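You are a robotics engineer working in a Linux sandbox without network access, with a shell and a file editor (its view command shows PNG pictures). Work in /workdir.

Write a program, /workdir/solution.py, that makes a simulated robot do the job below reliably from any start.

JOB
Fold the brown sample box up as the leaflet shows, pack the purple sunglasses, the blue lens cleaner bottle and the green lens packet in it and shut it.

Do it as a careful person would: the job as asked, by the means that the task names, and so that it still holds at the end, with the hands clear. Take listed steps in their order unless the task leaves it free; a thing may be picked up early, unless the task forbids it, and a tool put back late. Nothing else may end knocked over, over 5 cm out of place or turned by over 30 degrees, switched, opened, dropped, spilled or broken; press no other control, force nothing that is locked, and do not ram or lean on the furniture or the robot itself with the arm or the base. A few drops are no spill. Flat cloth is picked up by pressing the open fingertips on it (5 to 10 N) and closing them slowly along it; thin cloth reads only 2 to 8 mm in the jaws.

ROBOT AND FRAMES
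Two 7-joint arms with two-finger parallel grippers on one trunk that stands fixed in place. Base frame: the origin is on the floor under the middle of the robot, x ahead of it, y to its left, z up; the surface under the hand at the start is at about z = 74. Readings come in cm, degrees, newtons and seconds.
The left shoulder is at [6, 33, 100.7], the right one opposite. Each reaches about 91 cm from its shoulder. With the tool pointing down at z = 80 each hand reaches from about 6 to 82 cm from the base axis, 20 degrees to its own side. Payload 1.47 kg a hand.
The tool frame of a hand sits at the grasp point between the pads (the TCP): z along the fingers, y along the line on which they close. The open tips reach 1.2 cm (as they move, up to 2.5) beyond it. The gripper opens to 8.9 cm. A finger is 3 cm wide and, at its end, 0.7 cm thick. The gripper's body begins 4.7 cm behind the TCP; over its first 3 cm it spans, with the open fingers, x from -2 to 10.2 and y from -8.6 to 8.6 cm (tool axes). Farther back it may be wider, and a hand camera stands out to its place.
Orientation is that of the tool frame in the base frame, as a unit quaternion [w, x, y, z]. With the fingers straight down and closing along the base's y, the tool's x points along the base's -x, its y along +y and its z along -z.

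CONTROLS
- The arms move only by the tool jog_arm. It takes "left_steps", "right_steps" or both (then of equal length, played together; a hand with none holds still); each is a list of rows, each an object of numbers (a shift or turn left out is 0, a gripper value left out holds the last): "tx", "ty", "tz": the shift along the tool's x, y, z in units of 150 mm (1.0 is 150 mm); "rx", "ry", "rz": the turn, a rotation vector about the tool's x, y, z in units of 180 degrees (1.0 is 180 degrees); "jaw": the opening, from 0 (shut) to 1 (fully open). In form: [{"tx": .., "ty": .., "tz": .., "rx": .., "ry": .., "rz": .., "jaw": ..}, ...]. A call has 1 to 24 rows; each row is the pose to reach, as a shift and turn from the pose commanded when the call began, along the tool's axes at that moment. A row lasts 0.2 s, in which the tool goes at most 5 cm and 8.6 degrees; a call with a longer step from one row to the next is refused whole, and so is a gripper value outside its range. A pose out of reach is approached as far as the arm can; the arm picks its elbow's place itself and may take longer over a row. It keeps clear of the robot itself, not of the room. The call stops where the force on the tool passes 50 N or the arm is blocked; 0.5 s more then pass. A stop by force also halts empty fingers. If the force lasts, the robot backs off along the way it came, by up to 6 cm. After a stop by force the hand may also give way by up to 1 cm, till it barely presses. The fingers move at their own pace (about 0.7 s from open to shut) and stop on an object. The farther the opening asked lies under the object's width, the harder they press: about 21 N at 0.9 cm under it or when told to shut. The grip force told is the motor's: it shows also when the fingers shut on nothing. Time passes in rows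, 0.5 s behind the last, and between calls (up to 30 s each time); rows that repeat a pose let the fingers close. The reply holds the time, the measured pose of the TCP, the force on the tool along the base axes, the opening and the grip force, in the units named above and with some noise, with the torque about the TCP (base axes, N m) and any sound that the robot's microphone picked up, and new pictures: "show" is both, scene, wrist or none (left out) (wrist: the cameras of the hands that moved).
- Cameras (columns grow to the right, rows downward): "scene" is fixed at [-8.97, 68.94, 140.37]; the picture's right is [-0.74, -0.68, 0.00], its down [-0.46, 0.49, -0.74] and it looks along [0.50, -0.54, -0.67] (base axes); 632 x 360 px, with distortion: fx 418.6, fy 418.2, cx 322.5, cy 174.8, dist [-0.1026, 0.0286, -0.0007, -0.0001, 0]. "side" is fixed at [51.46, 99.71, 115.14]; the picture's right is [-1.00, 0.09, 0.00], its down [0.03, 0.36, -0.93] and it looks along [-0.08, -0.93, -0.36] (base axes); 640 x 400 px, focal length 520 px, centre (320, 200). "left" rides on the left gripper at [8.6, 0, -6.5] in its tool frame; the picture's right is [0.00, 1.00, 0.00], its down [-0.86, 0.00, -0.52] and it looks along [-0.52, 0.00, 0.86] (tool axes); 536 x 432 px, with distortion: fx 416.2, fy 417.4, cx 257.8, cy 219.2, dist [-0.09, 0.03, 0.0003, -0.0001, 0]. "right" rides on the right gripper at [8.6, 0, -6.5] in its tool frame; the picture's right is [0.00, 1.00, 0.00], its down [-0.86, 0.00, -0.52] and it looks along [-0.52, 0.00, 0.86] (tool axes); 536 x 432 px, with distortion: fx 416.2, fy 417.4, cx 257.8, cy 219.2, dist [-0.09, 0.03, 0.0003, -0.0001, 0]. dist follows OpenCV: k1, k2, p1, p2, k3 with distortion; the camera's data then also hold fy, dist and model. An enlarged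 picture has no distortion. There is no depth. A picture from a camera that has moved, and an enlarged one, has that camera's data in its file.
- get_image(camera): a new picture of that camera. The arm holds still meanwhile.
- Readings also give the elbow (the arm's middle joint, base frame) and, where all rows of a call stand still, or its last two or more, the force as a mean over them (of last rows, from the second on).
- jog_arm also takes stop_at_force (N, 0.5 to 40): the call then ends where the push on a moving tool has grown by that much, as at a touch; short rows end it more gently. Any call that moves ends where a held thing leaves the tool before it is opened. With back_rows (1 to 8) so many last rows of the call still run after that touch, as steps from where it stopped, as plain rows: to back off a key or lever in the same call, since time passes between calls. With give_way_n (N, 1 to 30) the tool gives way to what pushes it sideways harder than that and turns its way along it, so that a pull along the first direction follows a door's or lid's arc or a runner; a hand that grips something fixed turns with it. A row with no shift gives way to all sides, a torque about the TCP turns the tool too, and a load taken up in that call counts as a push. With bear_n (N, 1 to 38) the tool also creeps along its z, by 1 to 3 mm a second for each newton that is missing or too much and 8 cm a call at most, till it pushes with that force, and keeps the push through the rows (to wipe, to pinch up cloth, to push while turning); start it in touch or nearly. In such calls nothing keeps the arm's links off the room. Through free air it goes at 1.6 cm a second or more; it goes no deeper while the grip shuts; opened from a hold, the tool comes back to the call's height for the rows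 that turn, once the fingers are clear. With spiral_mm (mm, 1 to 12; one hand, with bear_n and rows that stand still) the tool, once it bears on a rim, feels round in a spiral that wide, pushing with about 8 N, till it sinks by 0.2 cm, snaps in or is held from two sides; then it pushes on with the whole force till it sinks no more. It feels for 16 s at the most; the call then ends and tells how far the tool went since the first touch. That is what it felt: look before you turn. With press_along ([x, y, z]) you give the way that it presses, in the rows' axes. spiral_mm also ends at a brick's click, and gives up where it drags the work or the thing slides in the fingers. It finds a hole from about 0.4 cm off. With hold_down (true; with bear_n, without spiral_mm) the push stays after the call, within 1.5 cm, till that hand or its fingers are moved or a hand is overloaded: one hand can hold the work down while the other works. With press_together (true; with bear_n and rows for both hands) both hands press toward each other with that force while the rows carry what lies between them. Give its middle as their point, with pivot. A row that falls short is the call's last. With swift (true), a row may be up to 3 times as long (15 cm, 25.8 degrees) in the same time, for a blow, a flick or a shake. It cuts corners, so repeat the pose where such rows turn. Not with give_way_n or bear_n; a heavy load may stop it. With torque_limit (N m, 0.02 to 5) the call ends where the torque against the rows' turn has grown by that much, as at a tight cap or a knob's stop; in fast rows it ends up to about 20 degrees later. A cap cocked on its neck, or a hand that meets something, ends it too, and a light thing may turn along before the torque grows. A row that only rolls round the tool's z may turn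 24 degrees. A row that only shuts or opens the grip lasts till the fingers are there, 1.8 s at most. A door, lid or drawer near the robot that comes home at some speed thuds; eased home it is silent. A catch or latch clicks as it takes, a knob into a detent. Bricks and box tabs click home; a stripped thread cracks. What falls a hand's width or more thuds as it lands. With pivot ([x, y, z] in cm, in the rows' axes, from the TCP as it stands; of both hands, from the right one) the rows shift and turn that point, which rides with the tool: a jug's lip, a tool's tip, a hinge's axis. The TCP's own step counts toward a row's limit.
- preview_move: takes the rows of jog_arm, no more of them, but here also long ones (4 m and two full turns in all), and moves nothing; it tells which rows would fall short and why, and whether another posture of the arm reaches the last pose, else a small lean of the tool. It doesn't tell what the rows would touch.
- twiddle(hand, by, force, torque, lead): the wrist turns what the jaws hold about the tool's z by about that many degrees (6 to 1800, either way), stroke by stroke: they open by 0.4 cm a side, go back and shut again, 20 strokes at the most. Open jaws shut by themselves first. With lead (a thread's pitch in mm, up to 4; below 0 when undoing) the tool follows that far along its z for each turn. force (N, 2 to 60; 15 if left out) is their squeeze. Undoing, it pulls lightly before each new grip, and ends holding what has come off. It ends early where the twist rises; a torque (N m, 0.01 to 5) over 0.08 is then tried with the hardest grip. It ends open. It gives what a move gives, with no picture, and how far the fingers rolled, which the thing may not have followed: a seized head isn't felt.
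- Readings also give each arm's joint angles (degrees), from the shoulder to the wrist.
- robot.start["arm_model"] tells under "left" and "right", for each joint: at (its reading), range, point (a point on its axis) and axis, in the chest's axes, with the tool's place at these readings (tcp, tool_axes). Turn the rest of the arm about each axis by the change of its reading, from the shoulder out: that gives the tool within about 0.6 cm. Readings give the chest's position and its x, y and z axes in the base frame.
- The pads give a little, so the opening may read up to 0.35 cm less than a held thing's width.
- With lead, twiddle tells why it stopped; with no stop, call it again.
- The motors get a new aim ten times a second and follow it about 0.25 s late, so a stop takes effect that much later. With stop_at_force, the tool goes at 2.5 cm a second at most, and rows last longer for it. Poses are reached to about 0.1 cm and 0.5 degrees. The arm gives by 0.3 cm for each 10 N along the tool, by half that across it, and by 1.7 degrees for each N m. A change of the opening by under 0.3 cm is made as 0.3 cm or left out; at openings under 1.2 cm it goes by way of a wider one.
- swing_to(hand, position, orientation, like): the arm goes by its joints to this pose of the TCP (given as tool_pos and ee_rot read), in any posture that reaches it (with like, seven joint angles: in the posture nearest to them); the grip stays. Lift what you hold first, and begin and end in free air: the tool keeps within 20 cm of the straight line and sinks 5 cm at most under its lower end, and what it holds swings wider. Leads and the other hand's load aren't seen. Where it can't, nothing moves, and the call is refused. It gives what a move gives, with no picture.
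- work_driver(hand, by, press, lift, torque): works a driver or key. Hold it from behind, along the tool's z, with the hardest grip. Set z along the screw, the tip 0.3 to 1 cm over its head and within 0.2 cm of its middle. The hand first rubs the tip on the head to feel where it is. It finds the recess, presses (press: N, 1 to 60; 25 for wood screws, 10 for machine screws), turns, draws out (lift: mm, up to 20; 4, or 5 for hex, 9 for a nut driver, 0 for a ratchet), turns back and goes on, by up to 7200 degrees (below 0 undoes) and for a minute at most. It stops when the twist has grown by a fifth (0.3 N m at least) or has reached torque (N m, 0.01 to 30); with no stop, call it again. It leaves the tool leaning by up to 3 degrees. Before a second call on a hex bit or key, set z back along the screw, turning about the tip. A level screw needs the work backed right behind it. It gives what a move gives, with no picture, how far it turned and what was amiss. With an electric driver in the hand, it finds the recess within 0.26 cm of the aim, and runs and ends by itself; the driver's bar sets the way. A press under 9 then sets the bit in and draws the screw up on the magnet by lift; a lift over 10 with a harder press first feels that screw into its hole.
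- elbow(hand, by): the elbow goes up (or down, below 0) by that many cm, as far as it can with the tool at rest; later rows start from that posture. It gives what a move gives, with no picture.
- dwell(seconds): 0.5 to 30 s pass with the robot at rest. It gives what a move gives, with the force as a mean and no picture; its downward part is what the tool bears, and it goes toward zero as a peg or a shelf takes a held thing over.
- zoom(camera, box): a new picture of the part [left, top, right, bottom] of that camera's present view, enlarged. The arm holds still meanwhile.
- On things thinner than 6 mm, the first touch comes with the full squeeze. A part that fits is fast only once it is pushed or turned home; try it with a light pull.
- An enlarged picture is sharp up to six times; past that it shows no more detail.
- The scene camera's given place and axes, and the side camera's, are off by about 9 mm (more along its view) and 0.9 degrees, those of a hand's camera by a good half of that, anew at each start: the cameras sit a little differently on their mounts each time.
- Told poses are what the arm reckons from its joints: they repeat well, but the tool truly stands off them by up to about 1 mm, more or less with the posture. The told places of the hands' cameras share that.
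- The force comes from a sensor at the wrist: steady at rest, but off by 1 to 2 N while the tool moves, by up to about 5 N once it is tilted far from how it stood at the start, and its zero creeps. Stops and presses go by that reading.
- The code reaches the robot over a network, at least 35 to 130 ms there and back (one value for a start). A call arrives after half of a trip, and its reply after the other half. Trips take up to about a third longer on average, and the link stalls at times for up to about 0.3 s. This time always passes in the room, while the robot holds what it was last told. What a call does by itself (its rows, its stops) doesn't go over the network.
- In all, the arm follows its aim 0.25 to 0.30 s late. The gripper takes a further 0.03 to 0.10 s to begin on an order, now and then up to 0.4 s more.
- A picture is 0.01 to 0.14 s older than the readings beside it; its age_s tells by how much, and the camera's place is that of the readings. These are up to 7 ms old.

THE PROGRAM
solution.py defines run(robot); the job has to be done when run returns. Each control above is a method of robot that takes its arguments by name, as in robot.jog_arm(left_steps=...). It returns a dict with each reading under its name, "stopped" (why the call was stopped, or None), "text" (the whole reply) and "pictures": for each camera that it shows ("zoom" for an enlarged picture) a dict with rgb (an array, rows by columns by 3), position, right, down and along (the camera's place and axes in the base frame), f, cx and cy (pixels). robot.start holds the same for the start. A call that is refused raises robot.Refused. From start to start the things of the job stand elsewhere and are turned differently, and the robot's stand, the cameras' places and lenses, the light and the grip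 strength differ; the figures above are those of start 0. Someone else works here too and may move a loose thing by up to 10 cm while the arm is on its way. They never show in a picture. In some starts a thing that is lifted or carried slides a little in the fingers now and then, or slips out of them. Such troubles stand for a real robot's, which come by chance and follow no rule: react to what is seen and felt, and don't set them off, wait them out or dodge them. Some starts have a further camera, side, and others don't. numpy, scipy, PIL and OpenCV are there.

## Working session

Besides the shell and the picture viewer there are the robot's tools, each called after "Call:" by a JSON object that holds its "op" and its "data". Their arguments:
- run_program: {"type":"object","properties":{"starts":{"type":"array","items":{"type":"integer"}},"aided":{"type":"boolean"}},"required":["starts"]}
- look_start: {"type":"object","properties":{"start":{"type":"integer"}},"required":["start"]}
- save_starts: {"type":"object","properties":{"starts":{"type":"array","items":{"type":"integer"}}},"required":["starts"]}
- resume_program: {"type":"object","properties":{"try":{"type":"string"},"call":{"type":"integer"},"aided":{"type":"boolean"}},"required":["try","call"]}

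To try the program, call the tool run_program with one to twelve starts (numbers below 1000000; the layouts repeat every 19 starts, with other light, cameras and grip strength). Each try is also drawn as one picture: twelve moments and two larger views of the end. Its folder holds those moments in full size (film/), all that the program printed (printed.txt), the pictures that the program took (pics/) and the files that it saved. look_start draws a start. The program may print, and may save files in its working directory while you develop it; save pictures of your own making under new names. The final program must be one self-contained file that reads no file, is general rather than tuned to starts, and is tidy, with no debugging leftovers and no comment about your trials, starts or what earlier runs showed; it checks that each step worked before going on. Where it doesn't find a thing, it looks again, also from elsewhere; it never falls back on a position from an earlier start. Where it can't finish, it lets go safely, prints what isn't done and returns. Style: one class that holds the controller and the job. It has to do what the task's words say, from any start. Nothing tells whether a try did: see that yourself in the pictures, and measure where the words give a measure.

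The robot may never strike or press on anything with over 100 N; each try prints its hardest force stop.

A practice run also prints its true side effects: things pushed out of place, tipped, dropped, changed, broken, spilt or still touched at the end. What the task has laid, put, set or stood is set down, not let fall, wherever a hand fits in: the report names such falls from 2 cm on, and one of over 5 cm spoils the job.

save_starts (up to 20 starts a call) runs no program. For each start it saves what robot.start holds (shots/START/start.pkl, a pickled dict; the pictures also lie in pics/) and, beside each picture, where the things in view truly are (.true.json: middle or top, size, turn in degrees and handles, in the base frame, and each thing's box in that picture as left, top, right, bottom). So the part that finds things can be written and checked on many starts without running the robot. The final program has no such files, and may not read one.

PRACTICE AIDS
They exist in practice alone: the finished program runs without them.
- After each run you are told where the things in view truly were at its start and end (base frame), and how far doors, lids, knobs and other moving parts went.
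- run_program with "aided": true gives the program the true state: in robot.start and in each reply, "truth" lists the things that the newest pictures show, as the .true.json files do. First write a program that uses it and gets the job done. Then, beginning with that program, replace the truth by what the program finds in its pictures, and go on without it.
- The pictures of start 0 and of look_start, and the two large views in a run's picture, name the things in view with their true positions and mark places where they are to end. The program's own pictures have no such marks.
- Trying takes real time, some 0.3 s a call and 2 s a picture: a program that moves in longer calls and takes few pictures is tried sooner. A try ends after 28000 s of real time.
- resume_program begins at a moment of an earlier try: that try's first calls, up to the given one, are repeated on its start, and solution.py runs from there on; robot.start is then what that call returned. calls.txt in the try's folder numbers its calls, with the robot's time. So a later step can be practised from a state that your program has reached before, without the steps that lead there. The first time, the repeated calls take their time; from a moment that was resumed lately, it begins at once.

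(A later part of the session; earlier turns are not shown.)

```bash
cd /workdir; cat dev/lib.py; cat dev/prim.py
```

```text
import numpy as np, cv2, pickle, json
from scipy.spatial.transform import Rotation as Rot, Slerp
np.set_printoptions(precision=2,suppress=True,linewidth=160)
def quat(R):
    q=Rot.from_matrix(R).as_quat(); return [q[3],q[0],q[1],q[2]]
def unquat(q):
    return Rot.from_quat([q[1],q[2],q[3],q[0]]).as_matrix()
def frame(z,x):
    z=np.array(z,float); z/=np.linalg.norm(z); x=np.array(x,float); x-=z*(x@z); x/=np.linalg.norm(x)
    return np.stack([x,np.cross(z,x),z],1)
def rot(axis,deg):
    a=np.array(axis,float); return Rot.from_rotvec(a/np.linalg.norm(a)*np.radians(deg)).as_matrix()
def V(*a): return np.array(a,float)
def sin(a): return np.sin(np.radians(a))
def cos(a): return np.cos(np.radians(a))
CHEST=np.array([0,0,100.7])
def axrot(a,t):
    K=np.array([[0,-a[2],a[1]],[a[2],0,-a[0]],[-a[1],a[0],0]]); return np.eye(3)+np.sin(t)*K+(1-np.cos(t))*K@K
class Arm:
    def __init__(s,m):
        s.at=np.array(m['at']); s.rng=np.array(m['range']); s.pt=np.array(m['point'])+CHEST; s.ax=np.array(m['axis']); s.ax/=np.linalg.norm(s.ax,axis=1)[:,None]
        s.tcp=np.array(m['tcp'])+CHEST; s.R=Rot.from_matrix(np.array(m['tool_axes']).T).as_matrix()
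    def fk(s,q):
        R=np.eye(3); t=np.zeros(3); P=[];A=[]
        for i in range(7):
            P.append(R@s.pt[i]+t); A.append(R@s.ax[i])
            Ri=axrot(s.ax[i],np.radians(q[i]-s.at[i])); t=t+R@(s.pt[i]-Ri@s.pt[i]); R=R@Ri
        return R@s.tcp+t,R@s.R,np.array(P),np.array(A)
    def jac(s,q):
        p,R,P,A=s.fk(q); return np.vstack([np.cross(A,p-P).T,A.T*20])*np.pi/180,p,R
    def ik(s,p,R,q,n=60,lock=None):
        q=np.array(q,float)
        for _ in range(n):
            J,p0,R0=s.jac(q); e=np.r_[p-p0,20*Rot.from_matrix(R@R0.T).as_rotvec()]
            if np.abs(e).max()<0.01: break
            if lock is not None: J[:,lock]=0
            dq=J.T@np.linalg.solve(J@J.T+1e-3*np.eye(6),e); dq*=min(1,15/np.abs(dq).max()); q=np.clip(q+dq,s.rng[:,0],s.rng[:,1])
        return q,np.abs(e).max()
    def planar(s,p,R):
        d=p-R[:,2]*25-s.pt[0]; az=np.degrees(np.arctan2(d[1],d[0]))*s.ax[0][2]
        best=None
        for q7 in (-120,0,120):
            q,e=s.ik(p,R,[az,10,0,120,0,50,q7],lock=2)
            c=e*100+abs(q[4])+0.1*abs(q[6])
            if best is None or c<best[0]: best=(c,q,e)
        return best[1:]
def capsules(arm,q,width=8.9):
    p,R,P,A=arm.fk(q)
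    a2=A[1]; a4=-A[3]; up=(P[2]-P[1]); fo=A[4]*np.sign(A[4]@(P[4]-P[3]))
    fa=P[4]-fo*20
    T=lambda *v:p+R@np.array(v,float)
    k=5.2+3.4*width/8.9
    C=[('up2',P[1]+up*0.45+3*a2,P[2]-up*0.1,5.5),
       ('elb',P[3]-3*a4,P[3]+7*a4,4.8),('fo1',P[3]+7*a4,fa+4*a4-fo*5,4.5),('fo2',fa-fo*3,P[4],4.5),('w',P[5]-6*A[5],P[5]+4*A[5],4.3),('w2',P[5],T(0,0,-21),4.5),('w3',T(0,0,-24),T(0,0,-14),4.2),
       ('body',T(0,-2.6,-7),T(0,2.6,-7),2.8),('body2',T(0,-2,-11),T(0,2,-11),3.5),('kn',T(0,-k+1.3,-4.5),T(0,k-1.3,-4.5),1.4),('bb',T(-4.3,0,-8.5),T(-4.3,0,-11),1.8),('cam',T(8.8,0,-6.8),T(8.8,0,-6.8),2.0),('stalk',T(3,0,-11),T(8,0,-7.5),0.8)]
    for sg in (1,-1):
        C.append(('f',T(0,sg*(width/2+0.5),-2),T(0,sg*(width/2+0.5),1.3),1.3))
    return C
def spheres(C):
    t=np.linspace(0,1,7)[:,None]
    return np.concatenate([a+(b-a)*t for _,a,b,r in C]),np.repeat([c[3] for c in C],7),np.repeat([c[0] for c in C],7)
def gap(C1,C2):
    a,ra,na=spheres(C1); b,rb,nb=spheres(C2)
    D=np.linalg.norm(a[:,None]-b[None],axis=2)-ra[:,None]-rb[None]; i,j=np.unravel_index(D.argmin(),D.shape)
    return round(float(D[i,j]),1),str(na[i]),str(nb[j])
EXT=([0,0.81,1.79,3.61,5.29,7.08,8.88],[2.48,2.54,2.56,2.48,2.27,1.89,1.22])
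def ext(w): return float(np.interp(w,*EXT))
class Dev:
    def __init__(s,robot):
        s.r=robot; s.last=robot.start; s.out={}; s.cmd={}; s.T={}; s.cams={}; s.n=0; s.pics=[]
        am=robot.start.get('arm_model') or pickle.load(open('/workdir/shots/7/start.pkl','rb'))['arm_model']
        s.arm={h:Arm(am[h]) for h in ('left','right')}
        s.take(robot.start)
    def take(s,r):
        s.last={**s.last,**r}
        s.out.setdefault('log',[]).append({k:v for k,v in r.items() if k not in ('pictures','arm_model')})
        for t in r.get('truth') or []: s.T[t['name'].replace('brown sample box ','')]=dict(t,clock=r.get('clock'))
        g=s.gap() if 'left_width' in s.last else (9,)
        if g[0]<1.5: print('   !!GAP',g)
        return r
    def q(s,h): return np.array(s.last[h+'_joint angles'])
    def gap(s): return gap(*[capsules(s.arm[h],s.q(h),s.last[h+'_width']) for h in ('left','right')])
    def meas(s,h): return np.array(s.last[h+'_tool_pos'],float),unquat(s.last[h+'_ee_rot'])
    def sync(s,h): s.cmd[h]=s.meas(h)
    def force(s,h): return np.array(s.last[h+'_contact_force'])
    def swing(s,h,p,R,j=None,like=None):
        if like is None:
            like,e=s.arm[h].planar(p,R)
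            if e>0.1: print('   !!ik',h,like,e)
        s.take(s.r.swing_to(hand=h,position=[float(v) for v in p],orientation=[float(v) for v in quat(R)],like=[float(v) for v in like])); s.cmd[h]=(np.array(p,float),R)
        if s.last.get('stopped'): print('   !!STOP',s.extra()[:200]); s.sync(h)
        if j is not None: s.move(**{h:[(None,None,j)]})
    def move(s,step=4.0,turn=7.5,**kw):
        """left/right: list of (p,R,jaw) waypoints; played together"""
        W={h:kw.pop(h) for h in ('left','right') if h in kw}
        W={h:(w if isinstance(w,list) else [w]) for h,w in W.items()}
        n=max(len(w) for w in W.values())
        rows={h:[] for h in W}; cur=dict(s.cmd)
        for i in range(n):
            k=1; tg={}
            for h,w in W.items():
                wp=w[min(i,len(w)-1)]; p=cur[h][0] if wp[0] is None else np.array(wp[0],float); R=cur[h][1] if wp[1] is None else wp[1]
                tg[h]=(p,R,wp[2] if len(wp)>2 else None)
                k=max(k,int(np.ceil(np.linalg.norm(p-cur[h][0])/step-1e-6)),int(np.ceil(np.degrees(Rot.from_matrix(cur[h][1].T@R).magnitude())/turn-1e-6)))
            for h,(p,R,j) in tg.items():
                rv=Rot.from_matrix(cur[h][1].T@R).as_rotvec()
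                for a in np.arange(1,k+1)/k:
                    rows[h].append((cur[h][0]+(p-cur[h][0])*a,cur[h][1]@Rot.from_rotvec(rv*a).as_matrix(),j))
                cur[h]=(p,R)
        N=len(next(iter(rows.values())))
        i=0; spur=0
        while i<N:
            a={}
            for h in rows:
                p0,R0=s.cmd[h]; L=[]
                for p,R,j in rows[h][i:i+24]:
                    t=R0.T@(p-p0)/15; rv=Rot.from_matrix(R0.T@R).as_rotvec()/np.pi
                    d=dict(zip(('tx','ty','tz','rx','ry','rz'),map(float,list(t)+list(rv))))
                    if j is not None: d['jaw']=float(min(1,max(0,j)))
                    L.append(d)
                a[h+'_steps']=L
            r=s.take(s.r.jog_arm(**a,**kw))
            if s.extra() and not r['stopped'] and 'bear_n' not in kw: print('   !!',s.extra()[:200])
            if r['stopped'] and 'stop_at_force' not in kw: print('   !!STOP',s.extra()[:200])
            if r['stopped'] and 'held thing left' in r['stopped'] and spur<3:
                spur+=1; i+=max(0,int(r['stopped'].split('row ')[1].split()[0])-1)
                for h in rows: s.sync(h)
                continue
            if r['stopped'] or 'bear_n' in kw or 'short' in r['text']:
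                for h in rows: s.sync(h)
                if r['stopped']: return r
            else:
                for h in rows: s.cmd[h]=rows[h][min(i+23,N-1)][:2]
            i+=24
        return r
    def extra(s):
        keys=('clock','left_','right_','chest')
        return ' | '.join(l for l in s.last['text'].split('\n') if l and not l.startswith(keys) and 'joints allow' not in l and 'stops so far' not in l).replace('the force on the tool changed by as much as was asked; the commanded pose now lies on the row\'s line, as far along as the tool got','touch')
    def shot(s,name,cam,box=None):
        r=s.take(s.r.get_image(camera=cam) if box is None else s.r.zoom(camera=cam,box=[int(v) for v in box]))
        p=next(iter(r['pictures'].values())); s.out[name]=p; s.pics.append(name)
        return p
    def look(s,name,cam='side',size=170,at=(0,0,2)):
        if cam not in s.cams: s.cams[cam]=s.shot('_',cam)
        c=s.cams[cam]
        v=s.W(*at)-c['position']; z=v@c['along']; u=c['cx']+c['f']*(v@c['right'])/z; w=c['cy']+c['f']*(v@c['down'])/z
        H,Wd=c['rgb'].shape[:2]; a=size/2; b=size*0.36
        u=min(max(u,a),Wd-a); w=min(max(w,b),H-b)
        return s.shot(name,cam,[u-a,w-b,u+a,w+b])
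    def save(s):
        pickle.dump(s.out,open('out.pkl','wb'))
    def box(s):
        t=s.T['brown sample box']; s.B=rot([0,0,1],t['yaw']); s.o=V(t['centre'][0],t['centre'][1],74.0)
    def W(s,*p): return s.o+s.B@V(*p)
    def pose(s,pt,R,off=(0,0,2.55),j=None):
        """box-frame point pt for the tool point off, R in the box frame"""
        R=s.B@R; return (s.W(*pt)-R@V(*off),R,j)
    def ang(s,*names):
        o=''
        for n in names:
            t=s.T.get(n); o+=f' {t["now"] if t else None}'
        b=s.T['brown sample box']; c=s.B.T@(V(*b['centre'])-s.o)
        return o+f' box={c[0]:.1f},{c[1]:.1f},{c[2]:.1f} y{b["yaw"]} t{b["tilt"]}'
    def tip(s,h,off=(0,0,2.55)):
        p,R=s.meas(h); return s.B.T@(p+R@V(*off)-s.o)
    def Fb(s,h): return s.B.T@s.force(h)
Z=V(0,0,1); X=V(1,0,0); Y=V(0,1,0)
def down(c,u=None,lean=0):
    """tool pointing down, camera toward c, body leaning toward u (box frame)"""
    R=frame([0,0,-1],c)
    return R if not lean else rot(np.cross(Z,u),lean)@R
class Job(Dev):
    def pad(d,u,c,s,v,z,w,tilt):
        u=V(*u); R=down(c,u,tilt); sg=np.sign(R[:,1]@u)
        return d.pose(u*s+V(*v,0)+Z*z,R,(0,sg*w/2,ext(w)),w/8.88)
    def noseoff(d,R,u):
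        a,b=R[:,0]@u,R[:,1]@u
        return V(-1.5*np.sign(a),0,2.48) if abs(a)>abs(b) else V(0,-0.6*np.sign(b),2.48)
    def nose(d,u,c,s,v,z,tilt):
        R=down(c,u,tilt); return d.pose(u*s+V(*v,0)+Z*z,R,d.noseoff(R,u),0)
    def padtip(d,h,u,w):
        p,R=d.meas(h); sg=np.sign((d.B.T@R[:,1])@V(*u)); return d.tip(h,(0,sg*w/2,ext(w)))
    def hold(d,h,xy,R,w=0,n=28,off=(0,0),swing=False,z0=0.3,pre=(0,0,0)):
        P=lambda z:d.pose((*xy,z),R,(*off,ext(w)),w/8.88)
        if swing: d.swing(h,*P(12))
        else: d.move(**{h:[P(9)]})
        d.move(**{h:[P(z0+0.5)]}); d.sync(h); f0=d.force(h)
        p,Rw,j=P(z0); rad=p-d.arm[h].pt[0]; rad[2]=0; rad/=np.linalg.norm(rad)
        d.move(**{h:[(p,Rw),(p-Z*n/34-rad*0.012*n,Rw)]},step=0.4); F=d.force(h)-f0; o=f'hold {(d.B.T@F).round(0)}'
        e=F+d.B@V(*pre); e[2]=0
        d.move(**{h:[(d.cmd[h][0]+e/20,Rw)]*4},bear_n=n,hold_down=True,press_along=[float(v) for v in -Rw[2]]); F=d.force(h)-f0
        print(o,(d.B.T@F).round(0),d.ang()); d.box()
    def need(d,n,a):
        if d.T[n]['now']<a and type(d.r).__name__!='Mock': raise SystemExit
    def up(d,h,dz=9):
        p,R=d.meas(h); d.move(**{h:[(p+Z*0.3,None),(p+Z*dz,None)]}); d.sync(h)
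    def table(d,h,G):
        d.move(**{h:[G(3),G(0.5)]}); d.sync(h); d.f0=d.Fb(h)
        d.move(**{h:G(-1)},step=0.2,stop_at_force=2); z=d.meas(h)[0][2]-G(0)[0][2]
        d.move(**{h:G(z+0.4)}); d.sync(h); return z
    def prise(d,h,u,c,v,hinge,edge,top,name,C=8,pen=0.75):
        G=lambda s,z:d.pad(u,c,s,v,z,7.08,3.2); L=edge-hinge
        z=d.table(h,lambda z:G(edge+0.8,z))
        A=lambda k:G(hinge+np.sqrt(L*L-k*k)-pen,z+k*0.96)
        d.move(**{h:[G(edge+0.5,z-0.12),G(edge-pen,z-0.12)]},step=0.5)
        d.move(**{h:[A(k) for k in (0,0.08,0.18,0.3)]}); F=d.Fb(h)-d.f0
        pen+=np.clip((C-F@u)/12,-0.3,0.4)
        ks=[0.4,0.55,0.75,1.0,1.3]
        while ks[-1]<L*sin(top): ks.append(min(ks[-1]*1.2,ks[-1]+0.7))
        d.move(**{h:[A(k) for k in ks]})
        print(f'prise z={z:.2f} pen={pen:.2f}',F.round(0),(d.Fb(h)-d.f0).round(1),d.ang(name)); a=d.T[name]['now']
        d.move(**{h:[A(ks[-1]*0.6),G(edge+1,z+ks[-1]*0.6)]})
        return z
    def erect(d,h,u,c,v,hinge,edge,z,top,depth=0.6,w=5.3,tilt=12):
        G=lambda s,z:d.pad(u,c,s,v,z,w,tilt); L=edge-hinge
        def A(a):
            pen=np.interp(a,[10,45,90],[0.55,0.35,0.1]); dep=np.interp(a,[20,70],[depth,depth+0.4])
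            return G(hinge+L*cos(a)+0.15*sin(a)-pen-dep*sin(tilt),z+max(0.15,L*sin(a)-dep))
        aa=[np.degrees((depth+0.15)/L)]; st=np.degrees(0.12/L)
        while aa[-1]<top: aa.append(min(top,aa[-1]+st)); st=min(st*1.3,9)
        d.move(**{h:[G(edge+1,z+1),G(edge+0.6,z+0.15),G(edge,z+0.15)]+[A(a) for a in aa]})
    def side(d,h,sx,wait=0,first='nose',top=138):
        u=V(sx,0,0); c=Y; name=('right' if sx>0 else 'left')+' side'
        def pr(tag): print(tag,(d.Fb(h)-d.f0)[::2].round(1),d.ang(name))
        N=lambda s,z,t=0:d.nose(u,c,s,(0,0),z,t)
        G=N if first=='nose' else lambda s,z:d.pad(u,c,s,(0,0),z,7.08,3.2)
        z=d.table(h,lambda z:G(14.4,z))
        d.move(**{h:[G(14.2,z-0.1),G(12.95,z-0.1)]},step=0.4); pr(f'push z={z:.2f}')
        for aa in ((5,10,15,22,30,35),):
            d.move(**{h:[G(9.12+3.85*cos(a),z+4.2*sin(a)) for a in aa]}); pr(aa[-1])
        d.move(**{h:[G(12.8,z+1.0),G(15,z+1.0),N(15,z+1.0),N(14.3,z+0.1)]}); pr('free')
        if d.T[name]['now']<4 and type(d.r).__name__!='Mock': raise SystemExit
        def arc(a):
            pen=np.interp(a,[10,45,90],[0.45,0.3,0.1])
            return N(9.12+4.53*cos(a)+0.15*sin(a)-pen,z+max(0.1,4.53*sin(a)-0.15*cos(a)-0.5),a/9)
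        for aa in ((8,14,22,30,40,50,60,70,80,90),):
            d.move(**{h:[arc(a) for a in aa]}); pr(aa[-1])
        def T(a,r=3.7): return N(9.12+r*cos(a)+0.15*sin(a),0.15+r*sin(a)-0.15*cos(a),15)
        for t in wait:
            d.move(**{h:[T(b) for b in np.linspace(95,top,6)]}); pr('bend')
            d.wait(t); pr(f'wait {t}')
            d.move(**{h:[T(b) for b in np.linspace(top,55,7)]},step=2); pr('free')
        d.move(**{h:[N(12.5,3.5,15),N(12.5,9,15)]})
    def wait(d,t):
        while t>0: d.take(d.r.dwell(seconds=min(t,30))); t-=30
    def ear(d,h,sx,sy,top,wait=0,lean=10):
        nm=('right' if sx>0 else 'left'); names=(nm+' side',nm+(' back' if sy>0 else ' front')+' ear')
        R=down(V(0,1,0),V(sx,0,0),lean); a=86; e=V(sx*cos(a),0,sin(a)); n=V(-sx*sin(a),0,cos(a)); y=V(0,sy,0)
        def P(b,up=0,out=0):
            m=y*sin(b)-n*cos(b); mx,my=abs(m@R[:,0]),abs(m@R[:,1])
            p=V(sx*9.12,sy*7.1,0.15)+(y*cos(b)+n*sin(b))*3.8+m*(0.15+max(1.5*mx+0.6*my,0.75*mx+1.28*my)+out)
            p=p+e*(1.8-p[2])/e[2]
            return d.pose(p+Z*up,R,(0,0,2.5),0)
        def pr(tag): print(tag,(d.Fb(h)-d.f0).round(1),d.ang(*names))
        d.move(**{h:[P(0,7,1.5),P(0,0,1.5)]}); d.f0=d.Fb(h)
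        d.move(**{h:[P(b) for b in np.linspace(0,top,16)]}); d.wait(wait); pr(f'{top} {wait}s')
        d.move(**{h:[P(b) for b in np.linspace(top,60,8)]+[P(60,7)]}); pr('free')

def run(robot):
    d=Job(robot)
    if 'left_width' not in d.last: d.wait(0.5)
    for h in ('left','right'): d.sync(h)
    if 'brown sample box' not in d.T: d.shot('_','side')
    d.box()
    try: main(d)
    except SystemExit: print('abort')
    finally: d.save()
```

```bash
cd /workdir; cat dev/e9.py; echo -----; cat dev/e12.py; echo -----; cat dev/lid.py; echo ----; cat dev/e13.py
```

```text
def main(d):
    h='right'; u=-Y; c=X; v=(1,0)
    names=('front wall','wall top','inner wall','left side','left front ear','right side','right front ear')
    def pr(tag): print(tag,(d.Fb(h)-d.f0).round(1),d.ang(*names),d.last['right_width'])
    N=lambda s,z,t=0:d.nose(u,c,s,v,z,t)
    d.up('left'); d.move(right=[d.nose(X,Y,16,(0,-10),11,0),N(18,10)])
    d.hold('left',(-2.5,3.5),down(V(-1,1,0),V(-1,1,0),24),pre=-4*Y); d.look('a',size=200)
    z=d.prise(h,u,c,v,7.4,17.1,32,'front wall',C=7,pen=0.9); pr('free')
    d.erect(h,u,c,v,7.4,17.1,z,70); pr(70); d.need('front wall',40)
    d.move(right=[d.pad(u,c,15,v,5,5.3,12),d.pad(u,c,18,v,3,5.3,12),N(19,3)]); pr('free')
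    def arc(a):
        pen=np.interp(a,[10,45,90],[0.4,0.3,0.1]); dep=np.interp(a,[20,60,90],[2.0,2.0,0.7]); back=np.interp(a,[75,90],[0.68,0])
        return N(7.4+9.7*cos(a)+0.15*sin(a)-pen+back,z+9.7*sin(a)-0.15*cos(a)-dep,0)
    for aa in ((28,34,40,50),(60,70,80),(85,90)):
        d.move(right=[arc(a) for a in aa]); pr(aa[-1])
    d.look('b',size=200)
    def top(f,r=4.5): return N(7.4-r*sin(f)+0.15*cos(f),4.68+r*cos(f)+0.15*sin(f))
    for ff in ((8,15),(22,30),(40,50),(60,70,78)):
        d.move(right=[top(f) for f in ff]); pr(f'top {ff[-1]}')
    d.look('c',size=200)
    A=lambda s,z,w:d.pad(Y,c,-s,v,z,w,0)
    d.move(right=[A(3.55,5.75,w) for w in (1.2,2.4,3.6,4.8,4.8)]); pr('open')
    def low(t,r=3.2):
        s=6.7-r*cos(t)-0.15*sin(t); return A(s,4.68-r*sin(t)+0.15*cos(t),7.55-s+np.interp(t,[0,30,60],[0.6,0.3,0]))
    for tt in ((0,10),(20,30),(40,50),(60,),(70,),(80,)):
        d.move(right=[low(t) for t in tt]); pr(f'low {tt[-1]}')
    d.look('d',size=200)
    d.move(right=[A(6.55,1.5,1.0)]*3); pr('shut'); print(d.extra())
    d.move(right=[(None,None,0)]*3); pr('shut0'); print(d.extra())
    d.wait(3); d.move(right=[(None,None,0.4)]*3); pr('open')
    d.up('right'); pr('up'); d.look('e',size=200)
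-----
def main(d):
    h='left'; d.f0=V(0,0,0)
    def pr(tag): print(tag,d.Fb('left').round(0),d.Fb('right').round(0),d.ang(*LID),d.extra()[:100])
    d.box(); A=lambda z,w,y=0:d.pose((0,-7.08+y,z),down(X),(0,0,2.5),w/8.88)
    t=65; RB=frame(V(sin(t),0,-cos(t)),Z); B=lambda x,y,z:d.pose((x,y,z),RB,(0,0,2.5),0)
    d.move(right=d.nose(X,Y,14.3,(0,0),10,0)); d.move(left=d.pose((-12,0,10),down(Y,-X,15)))
    d.hold('left',(-2.5,0),down(-X,-X,15)); d.ear('right',1,1,158,6); d.up('left'); d.box()
    d.move(left=d.pose((-16,8,12),down(Y,-X,42)))
    d.swing('left',*B(-17,17,8))
    d.move(right=[A(9,4),A(1.5,4)]); d.move(right=[A(1.5,0)]); pr('pinch')
    d.move(right=[A(7.5,0),A(7.5,0,-3)]); pr('lift'); d.look('a',size=260,at=(0,8,5))
    d.o=d.W(0,-3,0)
    d.move(left=[B(-15,20,2.6),B(-9.5,20,2.6)])
    d.move(right=[A(1.3,0)],step=1); pr('down')
    def S(b):
        p,e,n=chain(b,0,9.3); q=p-n*thick(RB,n); return B(-9.5,q[1],q[2]-1.3)
    d.move(left=[S(b) for b in np.linspace(25,93,9)]); pr('93'); d.look('b',size=260,at=(0,8,8))
    d.wait(6)
    d.move(left=[S(b) for b in np.linspace(93,40,6)]+[B(-17,20,9)]); pr('free')
    d.move(right=[A(1.5,4)]*2+[A(8,4)]); d.box()
    d.hold('right',(2.5,0),down(X,X,10))
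    W=lambda *a,**k:wingpinch(d,-1,*a,**k)
    d.swing('left',*W(0,45,8,7,back=1))
    d.move(left=[W(0,45,0,7,back=1)]+[W(0,b,0,7,back=2.5) for b in (55,66,77,88)]+[W(0,88,0,w,back=w/2-0.2) for w in (5.5,4,2.5,1)]); pr('swept')
    d.move(left=[W(0)]); pr('pinched'); d.look('c',size=200,at=(0,10,13))
    for tt in ((3,8,15,30,45,60),(75,90,105),(120,)):
        d.move(left=[W(t) for t in tt]); pr(tt[-1])
    d.look('d',size=200,at=(0,10,13))
    d.move(left=[W(t) for t in (100,80,60)]); d.move(left=[W(60,w=3)]*2+[W(60,up=9,w=3)]); pr('free')
-----
LID=('back wall','lid','left lid wing','right lid wing','lid flap')
def chain(b,g,s):
    """point s along the lid, lid direction, inner normal"""
    e=V(0,cos(b+g),sin(b+g)); return V(0,7.4+4.52*cos(b),0.15+4.52*sin(b))+s*e,e,V(0,-e[2],e[1])
def thick(R,m):
    mx,my=abs(m@R[:,0]),abs(m@R[:,1]); return 0.15+max(1.5*mx+0.6*my,0.75*mx+1.28*my)
def wingpose(d,sx,th=0,b=88,bt=88,deep=2.5,w=0,lean=20,back=0):
    """rear pad 'back' behind the wing, tip 'deep' under its top edge"""
    p=chain(b,0,12.0)[0]; _,e,n=chain(bt,0,0); a=sx*X*cos(th)+n*sin(th); m=n*cos(th)-sx*X*sin(th)
    R=frame(-(e*cos(lean)+a*sin(lean)),-a)
    return d.pose(p+sx*8.7*X+a*2.9-e*deep+m*(max(w/2-0.15,0)-back),R,(0,0,ext(w)),w/8.88)
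def wing(d,h,sx,pr,top=118):
    W=lambda *a,**k:wingpose(d,sx,*a,**k)
    d.swing(h,*W(0,38,65,-5,8))
    d.move(**{h:[W(0,38,65,3.6,8)]+[W(0,b,np.interp(b,[38,80],[65,88]),np.interp(b,[45,88],[4.2,2.5]),8) for b in (46,54,62,70,79,88)]}); pr('swept')
    d.move(**{h:[W(w=w) for w in (6.5,5,3.5,2,0,0)]}); pr('pinched')
    for tt in ((3,8,15,30,45,60),(75,90,105,top)):
        d.move(**{h:[W(t) for t in tt]}); pr(tt[-1])
    d.look('d',size=200,at=(0,10,13))
    d.move(**{h:[W(t) for t in (100,80,60)]}); d.move(**{h:[W(60,w=4,back=1.85)]*2+[W(60,deep=-7,w=4,back=1.85)]}); pr('free')
def squeezepose(d,sx,th=180,w=None,b=88,bt=88,s=10.3,away=0,r=2.6,x0=0,cam=X):
    """sx=0: flap. Rear pad's corner r inside the crease, front pad's corner r out on the flap"""
    _,eb,_=chain(b,0,0); _,e,n=chain(bt,0,0); f=(180-th)/2; o=sx*X if sx else e
    g=o*sin(f)+n*cos(f); t=o*cos(f)-n*sin(f)
    if w is None: w=2*r*sin(f)+0.3*cos(f)
    if sx:
        R=frame(-(e*cos(25)+t*sin(25)),-t); q=chain(b,0,s)[0]+o*(8.7-r)+away*(o+eb); xo=1.5
    else:
        R=frame(-(t*cos(40)-X*sin(40)),-t); q=chain(b,0,s+3.47-r)[0]+X*x0+away*(eb-X*0.6); xo=1.5
    return d.pose(q-n*0.15+g*w/2,R,(xo,0,ext(w)),w/8.88)
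def squeeze(d,h,sx,pr,top=178,wait=5,b0=30,**k):
    S=lambda *a,**kk:squeezepose(d,sx,*a,**kk,**k); s0=8.8 if sx else 9.3
    p,R,j=S(180,8,b0,b0+28,s0,away=7)
    d.swing(h,p+Z*4,R,j)
    d.move(**{h:[(p,R,j),S(180,8,b0,b0+28,s0)]+[S(180,8,b,np.interp(b,[b0,80],[b0+28,88]),np.interp(b,[40,88],[s0,10.3])) for b in np.linspace(b0+8,88,7)]}); pr('swept')
    d.move(**{h:[S(t,w) for t,w in ((130,8),(80,7.5),(50,7),(42,6),(42,5.2))]}); pr('set')
    for tt in ((50,60,70,80,90),(100,110,120,130,140),(150,160,170,top,top)):
        d.move(**{h:[S(t) for t in tt]}); pr(tt[-1])
    d.look(f's{sx}',size=200,at=(0,10,13)); d.wait(wait)
    d.move(**{h:[S(180,w) for w in (2,3.5,5,6.5)]+[S(180,6.5,b,np.interp(b,[b0,80],[b0+28,88]),10.3) for b in (75,60,45,b0)]+[S(180,6.5,b0,b0+28,10.3,away=6)]}); pr('free')
def flappose(d,b=88,bt=88,deep=2.9,w=0,back=0,x0=0,cam=X):
    _,e,n=chain(bt,0,0); R=frame(-(e*cos(30)-X*sin(30)),-e)
    return d.pose(chain(b,0,13.77)[0]+X*(x0+min(deep,0))+e*(3.66-deep-0.3)+n*(max(w/2-0.15,0)-back),R,(1.5,0,ext(w)),w/8.88)
def flap(d,h,pr,b0=30,low=35,top=138,**k):
    F=lambda *a,**kk:flappose(d,*a,**kk,**k)
    d.swing(h,*F(b0+8,b0+32,-4,8))
    d.move(**{h:[F(b0,b0+28,-1,8,1.5),F(b0,b0+28,3.6,8)]+[F(b,np.interp(b,[b0,80],[b0+28,88]),np.interp(b,[40,88],[4.0,2.7]),8) for b in np.linspace(b0+8,88,7)]}); pr('swept')
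    d.move(**{h:[F(w=w,deep=2.7) for w in (6.5,5,3.5,2,0,0)]}); pr('pinched')
    G=lambda u,**kk:F(88+(low-88)*u,88+(top-88)*u,**{'deep':2.7,**kk})
    for uu in ((0.03,0.08,0.15,0.3,0.45,0.6),(0.7,0.8,0.9,1)):
        d.move(**{h:[G(u) for u in uu]}); pr(uu[-1])
    d.look('f',size=200,at=(0,14,10))
    H=lambda **kk:F(low+5,low+55,**{'deep':2.7,**kk})
    d.move(**{h:[H()]}); d.move(**{h:[H(w=4,back=1.85)]*2+[H(deep=-7,w=4,back=1.85)]}); pr('free')
FING=np.array([(sx*a,sy*b,z) for sx in(1,-1) for sy in(1,-1) for a,b,zs in((1.5,0.6,np.linspace(-1.7,2.5,15)),(0.75,1.28,np.linspace(-2.4,1.6,15))) for z in zs])-V(0,0,2.5)
def pushpose(d,b,g,s,gapn=0,x=-5.5,t=62):
    R=frame(V(sin(t),0,-cos(t)),Z); p,e,n=chain(b,g,s); F=FING@R.T; F=F[F[:,0]+x>-8.85]
    c=F.mean(0); q=p+X*x-n*((F@n).max()+0.15+gapn)-e*(c@e)
    return d.pose(q,R,(0,0,2.5),0)
def corner(d,Q,a,w,lean=50,x0=0.5,off=(0,0,0)):
    """rear pad's deepest corner at Q, tool axis (tip to body) at a degrees from +Y"""
    t=V(0,cos(a),sin(a)); g=V(0,-t[2],t[1]); R=frame(-(t*cos(lean)-X*sin(lean)),-t)
    return d.pose(Q+X*x0+g*w/2+V(*off),R,(1.5,0,ext(w)),w/8.88)
def onlid(b,g,s):
    p,e,n=chain(b,g,s); return p-n*0.15
def vee(d,g,th,s=10,r=2.3,**k):
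    Q=onlid(90.5,g,s); f=90.5+g+th; P=chain(90.5,g,13.77)[0]+r*V(0,cos(f),sin(f))+0.15*V(0,sin(f),-cos(f)); v=P-Q
    return corner(d,Q,np.degrees(np.arctan2(v[2],v[1]))%360-90,np.linalg.norm(v),**k)
----
def main(d):
    def pr(tag): print(tag,d.Fb('left').round(0),d.Fb('right').round(0),d.ang(*LID),d.last['left_width'],d.last['right_width'],d.extra()[:100])
    d.look('a',size=200,at=(0,10,13))
    squeeze(d,'left',-1,pr)
    d.up('right',12); d.move(right=d.pose((18,0,20),down(Y)))
    d.swing('left',*d.pose((-10,-2,20),down(-X,-X,10),j=0))
    d.hold('left',(-2.5,-1),down(-X,-X,22))
    wing(d,'right',1,pr)
    squeeze(d,'right',1,pr)
    d.up('left',12); d.move(left=d.pose((-18,0,20),down(Y)))
    d.swing('right',*d.pose((10,-2,20),down(X,X,10),j=0))
    d.hold('right',(2.5,-1),down(X,X,22))
    flap(d,'left',pr,x0=-3,cam=-X)
    squeeze(d,'left',0,pr,x0=-3,cam=-X,b0=25)
```

```bash
cd /workdir; cat dev/close.py; echo -----; cat dev/e16.py; echo -----; cat dev/model.py; echo ----; cat tools/mock.py; echo ----; cat tools/show.py; echo ---; cat tools/rect.py; cat tools/mk.sh
```

```text
def lidtouch(d,b,g,s,x,a,lam,w,gapn=0):
    """front finger against the lid's outer face"""
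    t=V(0,cos(a),sin(a)); R=frame(-(t*cos(lam)-X*sin(lam)),t); p,e,n=chain(b,g,s)
    sg=np.sign(R[:,1]@V(0,-t[2],t[1])); tip=V(0,sg*w/2,ext(w))
    F=(cloud(w)['f+' if sg>0 else 'f-']-tip)@R.T; F=F[F[:,0]+x>-8.85]
    h=F@n; k=np.exp((h-h.max())/0.25); c=(F*k[:,None]).sum(0)/k.sum()
    return d.pose(p+X*x-n*(h.max()+0.15+gapn)-e*(c@e),R,tip,w/8.88)
-----
def main(d):
    def pr(tag): print(tag,d.Fb('left').round(0),d.Fb('right').round(0),d.ang('back wall','lid','lid flap'),d.extra()[:100])
    d.up('right',10); d.box(); K=dict(wing=100,flap=50)
    d.move(left=d.pose((-20,18,24),down(Y,-X,30),j=0))
    RH=down(-Y,-Y,33); H=lambda z,y=0:d.pose((1,-7.55+y,4.83+z),RH,(-0.3,0,ext(4)),4/8.88)
    d.swing('right',*H(8,-2)); d.move(right=[H(1.5),H(0.5)]); d.move(right=[H(-0.1)]*2,step=0.3)
    d.move(right=[(None,None)]*6,bear_n=15,hold_down=True,press_along=[float(v) for v in -(d.B@RH)[2]]); pr('hold')
    P=lambda b,g,*a,**k:lidtouch(d,b,g,*a,**k)
    p,R,j=P(26,0,7,-5.5,90,62,0); d.swing('left',p+d.B@V(-10,0,5),R,0); d.move(left=[(p+d.B@V(-7,0,0),R),(p,R)]); pr('under')
    d.move(left=[P(b,0,s,-5.5,90,62,0) for b,s in zip(np.linspace(33,90,7),np.linspace(7,8,7))]); pr('up')
    d.move(left=[P(91,*a) for a in ((10,8,-5.5,84,61,0),(18,8,-5.5,74,60,0),(24,7.8,-5,64,57,0),(30,7.5,-4,58,54,0),(34,7.2,-2.5,55,50,0),(38,7,-1,55,48,0),(40,6.8,0,50,48,2),(42,6.6,0.5,48,48,4),(44,6.5,1,47,48,6),(46,6.5,1,47,48,7.6))]); pr('46')
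    for g in (46,55,60,63): check(d,f'H{g}',H(0),back=90,lid=g,**K)
    d.move(left=[P(90.5,g,6.5,1,a,48,7.6) for g,a in ((52,50),(57,52),(61,54))]); pr('61')
    d.look('b',size=160,at=(0,0,5))
    S=lambda y,z,t=0,w=4:d.pose((1,y,z),down(-Y,-Y,t),(-1.5,0,ext(w)),w/8.88)
    d.move(right=[H(0.6),H(1,-3)]); d.sync('right'); pr('let go')
    d.move(left=[P(90.5,g,6.5,1,a,48,7.6) for g,a in ((66,55),(70.5,57))]); pr('70')
    d.move(right=[S(-10,6.8)]); d.look('c',size=160,at=(0,0,5))
    for L in (((-9.3,6.6),(-8.4,5.85)),((-7.6,5.2),),((-6.8,5.1),),((-6.1,5.1),)):
        d.move(right=[S(*a) for a in L],step=0.5); pr(L[-1])
    d.look('d',size=160,at=(0,0,5))
    for g,a,y in ((76,60,-6.2),(80,63,-6.5),(84,66,-6.7)):
        d.move(left=[P(90.5,g,6.5,1,a,48,7.4)],right=[S(y,5.1)],step=0.2); pr(g)
    d.move(right=[S(-7.5,5.2),S(-12,6)]); pr('out')
    d.move(left=[P(90.5,g,6.5,1,a,48,7.4) for g,a in ((87,68),(90,70),(92,70))]); pr('pressed')
    d.move(left=[P(90.5,90,6.2,1,70,48,7.8,k) for k in (0.5,1.5,8)]); pr('released')
    d.wait(10); pr('end'); d.look('e',size=160,at=(0,0,5)); d.shot('r','right')
-----
def panels(side=90,ear=90,front=90,top=82,inner=98,back=0,lid=0,wing=0,flap=0,**k):
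    """name -> (origin, along hinge, outward, polygon)"""
    def child(par,at,h,o,a):
        O,U,W=par; N=np.cross(U,W); O=O+U*at[0]+W*at[1]; H=U*h[0]+W*h[1]; D=U*o[0]+W*o[1]
        return O,H,D*cos(a)+N*sin(a)
    sym=lambda *p:[(x,y) for x,y in p]+[(-x,y) for x,y in p[::-1]]
    F=(Z*0.15,X,Y); P={'floor':(*F,sym((9.12,-7.4),(9.12,7.4)))}
    for sx,n in ((1,'r'),(-1,'l')):
        S=child(F,(sx*9.12,0),(0,-sx),(sx,0),k.get('side'+n,side)); P['side'+n]=(*S,sym((7.1,0),(7.1,4.53)))
        for sy,m in ((1,'b'),(-1,'f')):
            e=-sx*sy; E=child(S,(e*7.1,0),(0,-e),(e,0),k.get('ear'+n+m,ear))
            P['ear'+n+m]=(*E,[(-e*x,y) for x,y in ((0.3,0),(4.35,0),(4.35,4.6),(3.2,5.9),(0.3,5.9))])
    A=child(F,(0,-7.4),(-1,0),(0,-1),front); P['front']=(*A,sym((9.12,0),(9.12,4.53)))
    A=child(A,(0,4.53),(1,0),(0,1),top); P['top']=(*A,sym((8.8,0),(8.8,0.7)))
    A=child(A,(0,0.7),(1,0),(0,1),inner); P['inner']=(*A,sym((8.8,0),(8.55,4.47)))
    A=child(F,(0,7.4),(1,0),(0,1),back); P['back']=(*A,sym((8.9,0),(8.9,4.52)))
    A=child(A,(0,4.52),(1,0),(0,1),lid); P['lid']=(*A,sym((8.7,0),(8.7,13.77)))
    P['flap']=(*child(A,(0,13.77),(1,0),(0,1),flap),sym((8.2,0),(7.05,3.66)))
    for sx,n in ((1,'r'),(-1,'l')):
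        P['wing'+n]=(*child(A,(sx*8.7,0),(0,-sx),(sx,0),k.get('wing'+n,wing)),[(-sx*s,t) for s,t in ((0.48,0),(13.08,0),(11.78,3.6),(4.48,3.6),(2.58,2.6),(0.98,1.3))])
    return P
def block(x,y,z,st=0.4):
    ax=[np.linspace(a,b,max(2,int(abs(b-a)/st)+2)) for a,b in (x,y,z)]
    G=np.stack(np.meshgrid(*ax,indexing='ij'),-1); m=np.ones(G.shape[:3],bool); m[1:-1,1:-1,1:-1]=False
    return G[m]
def cloud(w):
    e=ext(w); k=5.2+3.4*w/8.9; C={}
    for sg,n in ((1,'+'),(-1,'-')):
        C['f'+n]=np.concatenate([block((-1.5,1.5),(sg*w/2,sg*(w/2+0.6)),(e-4.2,e),0.25),block((-.75,.75),(sg*w/2,sg*(w/2+1.28)),(e-4.2,e-0.9),0.25)])
        C['k'+n]=np.concatenate([block((-1.3,1.3),(sg*w/2,sg*(w/2+2.2)),(-3.5,e-5)),block((-1.3,1.3),(0,sg*k),(-5.5,-3.5))])
    C['body']=block((-2.5,2.5),(-5.2,5.2),(-13,-4.6),0.7); C['bb']=block((-5.5,-2.5),(-1.8,1.8),(-11.5,-7.5),0.7); C['cam']=block((6.8,10.4),(-1.5,1.5),(-8.8,-4.8),0.7)
    return C
def slab(P,pan):
    O,U,W,poly=pan; q=P-O; u=np.stack([q@U,q@W],1); h=np.abs(q@np.cross(U,W))-0.15
    a=np.array(poly,float); b=np.roll(a,-1,0); n=np.stack([(b-a)[:,1],(a-b)[:,0]],1); n/=np.linalg.norm(n,axis=1)[:,None]+1e-9
    if ((a.mean(0)-a)*n).sum()>0: n=-n
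    e=(u@n.T-(a*n).sum(1)).max(1)
    return np.where((e>0)&(h>0),np.hypot(e,h),np.maximum(e,h))
def check(d,tag,pose,near=0.8,w=None,**ang):
    if type(d.r).__name__!='Mock': return pose
    import sys
    p,R,j=pose; w=j*8.88 if w is None else w; o=[]
    for cn,c in cloud(w).items():
        P=((c@R.T+p)-d.o)@d.B
        if P[:,2].min()<near: o.append(f'{cn}:table {P[:,2].min():.1f}')
        for pn,pan in panels(**ang).items():
            s=slab(P,pan); i=s.argmin()
            if s[i]<near: o.append(f'{cn}:{pn} {s[i]:.1f}'+(f'@{P[i].round(1)}'.replace(' ]',']') if s[i]<0.1 else ''))
    print(tag,'; '.join(o),file=sys.stderr); return pose
----
"""kinematic dry run: python3 tools/mock.py RUN [logindex]"""
import sys,glob,pickle,runpy,os,io,contextlib
sys.path.insert(0,'/workdir/dev')
from lib import *
class Mock:
    mock=True
    class Refused(Exception): pass
    def __init__(s,run,idx=-1):
        d=sorted(glob.glob(f'/workdir/runs/{run}*'))[-1]; log=pickle.load(open(d+'/out.pkl','rb'))['log']
        st=pickle.load(open(f'/workdir/shots/{int(d.split("start")[-1])%19}/start.pkl','rb')); s.pics=st['pictures']
        s.T={}; last={}
        for l in (log if idx==-1 else log[:idx+1]):
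            last.update({k:v for k,v in l.items() if v is not None})
            for t in l.get('truth') or []: s.T[t['name']]=t
        s.arm={h:Arm(st['arm_model'][h]) for h in ('left','right')}
        s.q={h:np.array(last[h+'_joint angles']) for h in s.arm}; s.w={h:last[h+'_width'] for h in s.arm}
        s.P={h:(V(*last[h+'_tool_pos']),unquat(last[h+'_ee_rot'])) for h in s.arm}; s.t=0; s.n=0; s.worst=(99,)
        s.start={**s.reply(),'arm_model':st['arm_model'],'pictures':s.pics}
    def reply(s,stopped=None,**k):
        r=dict(clock=round(s.t,1),stopped=stopped,text='',truth=list(s.T.values()),pictures={}); s.n+=1
        for h in s.arm: r.update({h+'_tool_pos':list(s.P[h][0]),h+'_ee_rot':quat(s.P[h][1]),h+'_contact_force':[0,0,0],h+'_wrist_torque':[0,0,0],h+'_width':s.w[h],h+'_grasp_force':0,h+'_joint angles':list(s.q[h])})
        r.update(k); return r
    def jog_arm(s,left_steps=None,right_steps=None,**k):
        S={h:r for h,r in (('left',left_steps),('right',right_steps)) if r}; P0=dict(s.P); n=len(next(iter(S.values()))); assert n<=24
        if 'stop_at_force' in k: n=max(1,n//2)
        w=(99,)
        for i in range(n):
            for h in S:
                r=S[h][i]; p=P0[h][0]+P0[h][1]@V(*[r.get(a,0) for a in ('tx','ty','tz')])*15; R=P0[h][1]@Rot.from_rotvec(V(*[r.get(a,0) for a in ('rx','ry','rz')])*np.pi).as_matrix()
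                assert np.linalg.norm(p-s.P[h][0])<5.01
                s.P[h]=(p,R); s.q[h],e=s.arm[h].ik(p,R,s.q[h])
                if e>0.1: print('MOCK short',s.n,h,s.q[h].round(0),round(e,1),file=sys.stderr)
                if 'jaw' in r: s.w[h]=r['jaw']*8.88
            s.t+=0.2; w=min(w,gap(*[capsules(s.arm[h],s.q[h],s.w[h]) for h in s.arm]))
        if w[0]<2: print('MOCK gap',s.n,w,file=sys.stderr)
        s.t+=0.6; return s.reply('touch' if 'stop_at_force' in k else None)
    def swing_to(s,hand,position,orientation,like=None):
        s.P[hand]=(V(*position),unquat(orientation)); s.q[hand],e=s.arm[hand].ik(*s.P[hand],like); s.t+=4; return s.reply()
    def dwell(s,seconds): s.t+=seconds; return s.reply()
    def get_image(s,camera): return s.reply(pictures={camera:s.pics.get(camera,s.pics['scene'])})
    def zoom(s,camera,box): return s.reply(pictures={'zoom':s.pics['scene']})
if __name__=='__main__':
    m=Mock(sys.argv[1],int(sys.argv[2]) if len(sys.argv)>2 else -1); os.chdir('/workdir/tmp')
    with contextlib.redirect_stdout(io.StringIO()): runpy.run_path('/workdir/solution.py')['run'](m)
    print('mock ok',m.n,'calls',round(m.t),'s',{h:m.q[h].round(0) for h in m.q})
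----
import sys,pickle,cv2,glob,re
sys.path.insert(0,'/workdir/tools')
from mont import mont
run=sorted(glob.glob('/workdir/runs/*'))[-1] if sys.argv[1]=='-' else sorted(glob.glob(f'/workdir/runs/{sys.argv[1]}*'))[-1]
o=pickle.load(open(run+'/out.pkl','rb'))
pat=sys.argv[4] if len(sys.argv)>4 else '.'
ks=[k for k in o if isinstance(o[k],dict) and 'rgb' in o[k] and re.search(pat,k)]
print(run,ks)
cv2.imwrite('/workdir/tmp/v.png',mont([o[k]['rgb'][:,:,::-1] for k in ks],int(sys.argv[2]),float(sys.argv[3]),ks))
---
import numpy as np,cv2
def project(p,P):
    d=P-p['position']; z=d@p['along']; x=(d@p['right'])/z; y=(d@p['down'])/z
    if p.get('dist') is not None:
        k1,k2,p1,p2,k3=p['dist']; r=x*x+y*y; g=1+r*(k1+r*(k2+r*k3))
        bad=r>1.5
        x,y=x*g+2*p1*x*y+p2*(r+2*x*x),y*g+p1*(r+2*y*y)+2*p2*x*y
        x=np.where(bad,-9,x)
    x=np.where(z>0,x,-9)
    return np.stack([p['f']*x+p['cx'],p.get('fy',p['f'])*y+p['cy']],-1)
#!/bin/bash
cd /workdir; cat "$@" > solution.py; python3 -m py_compile solution.py
```

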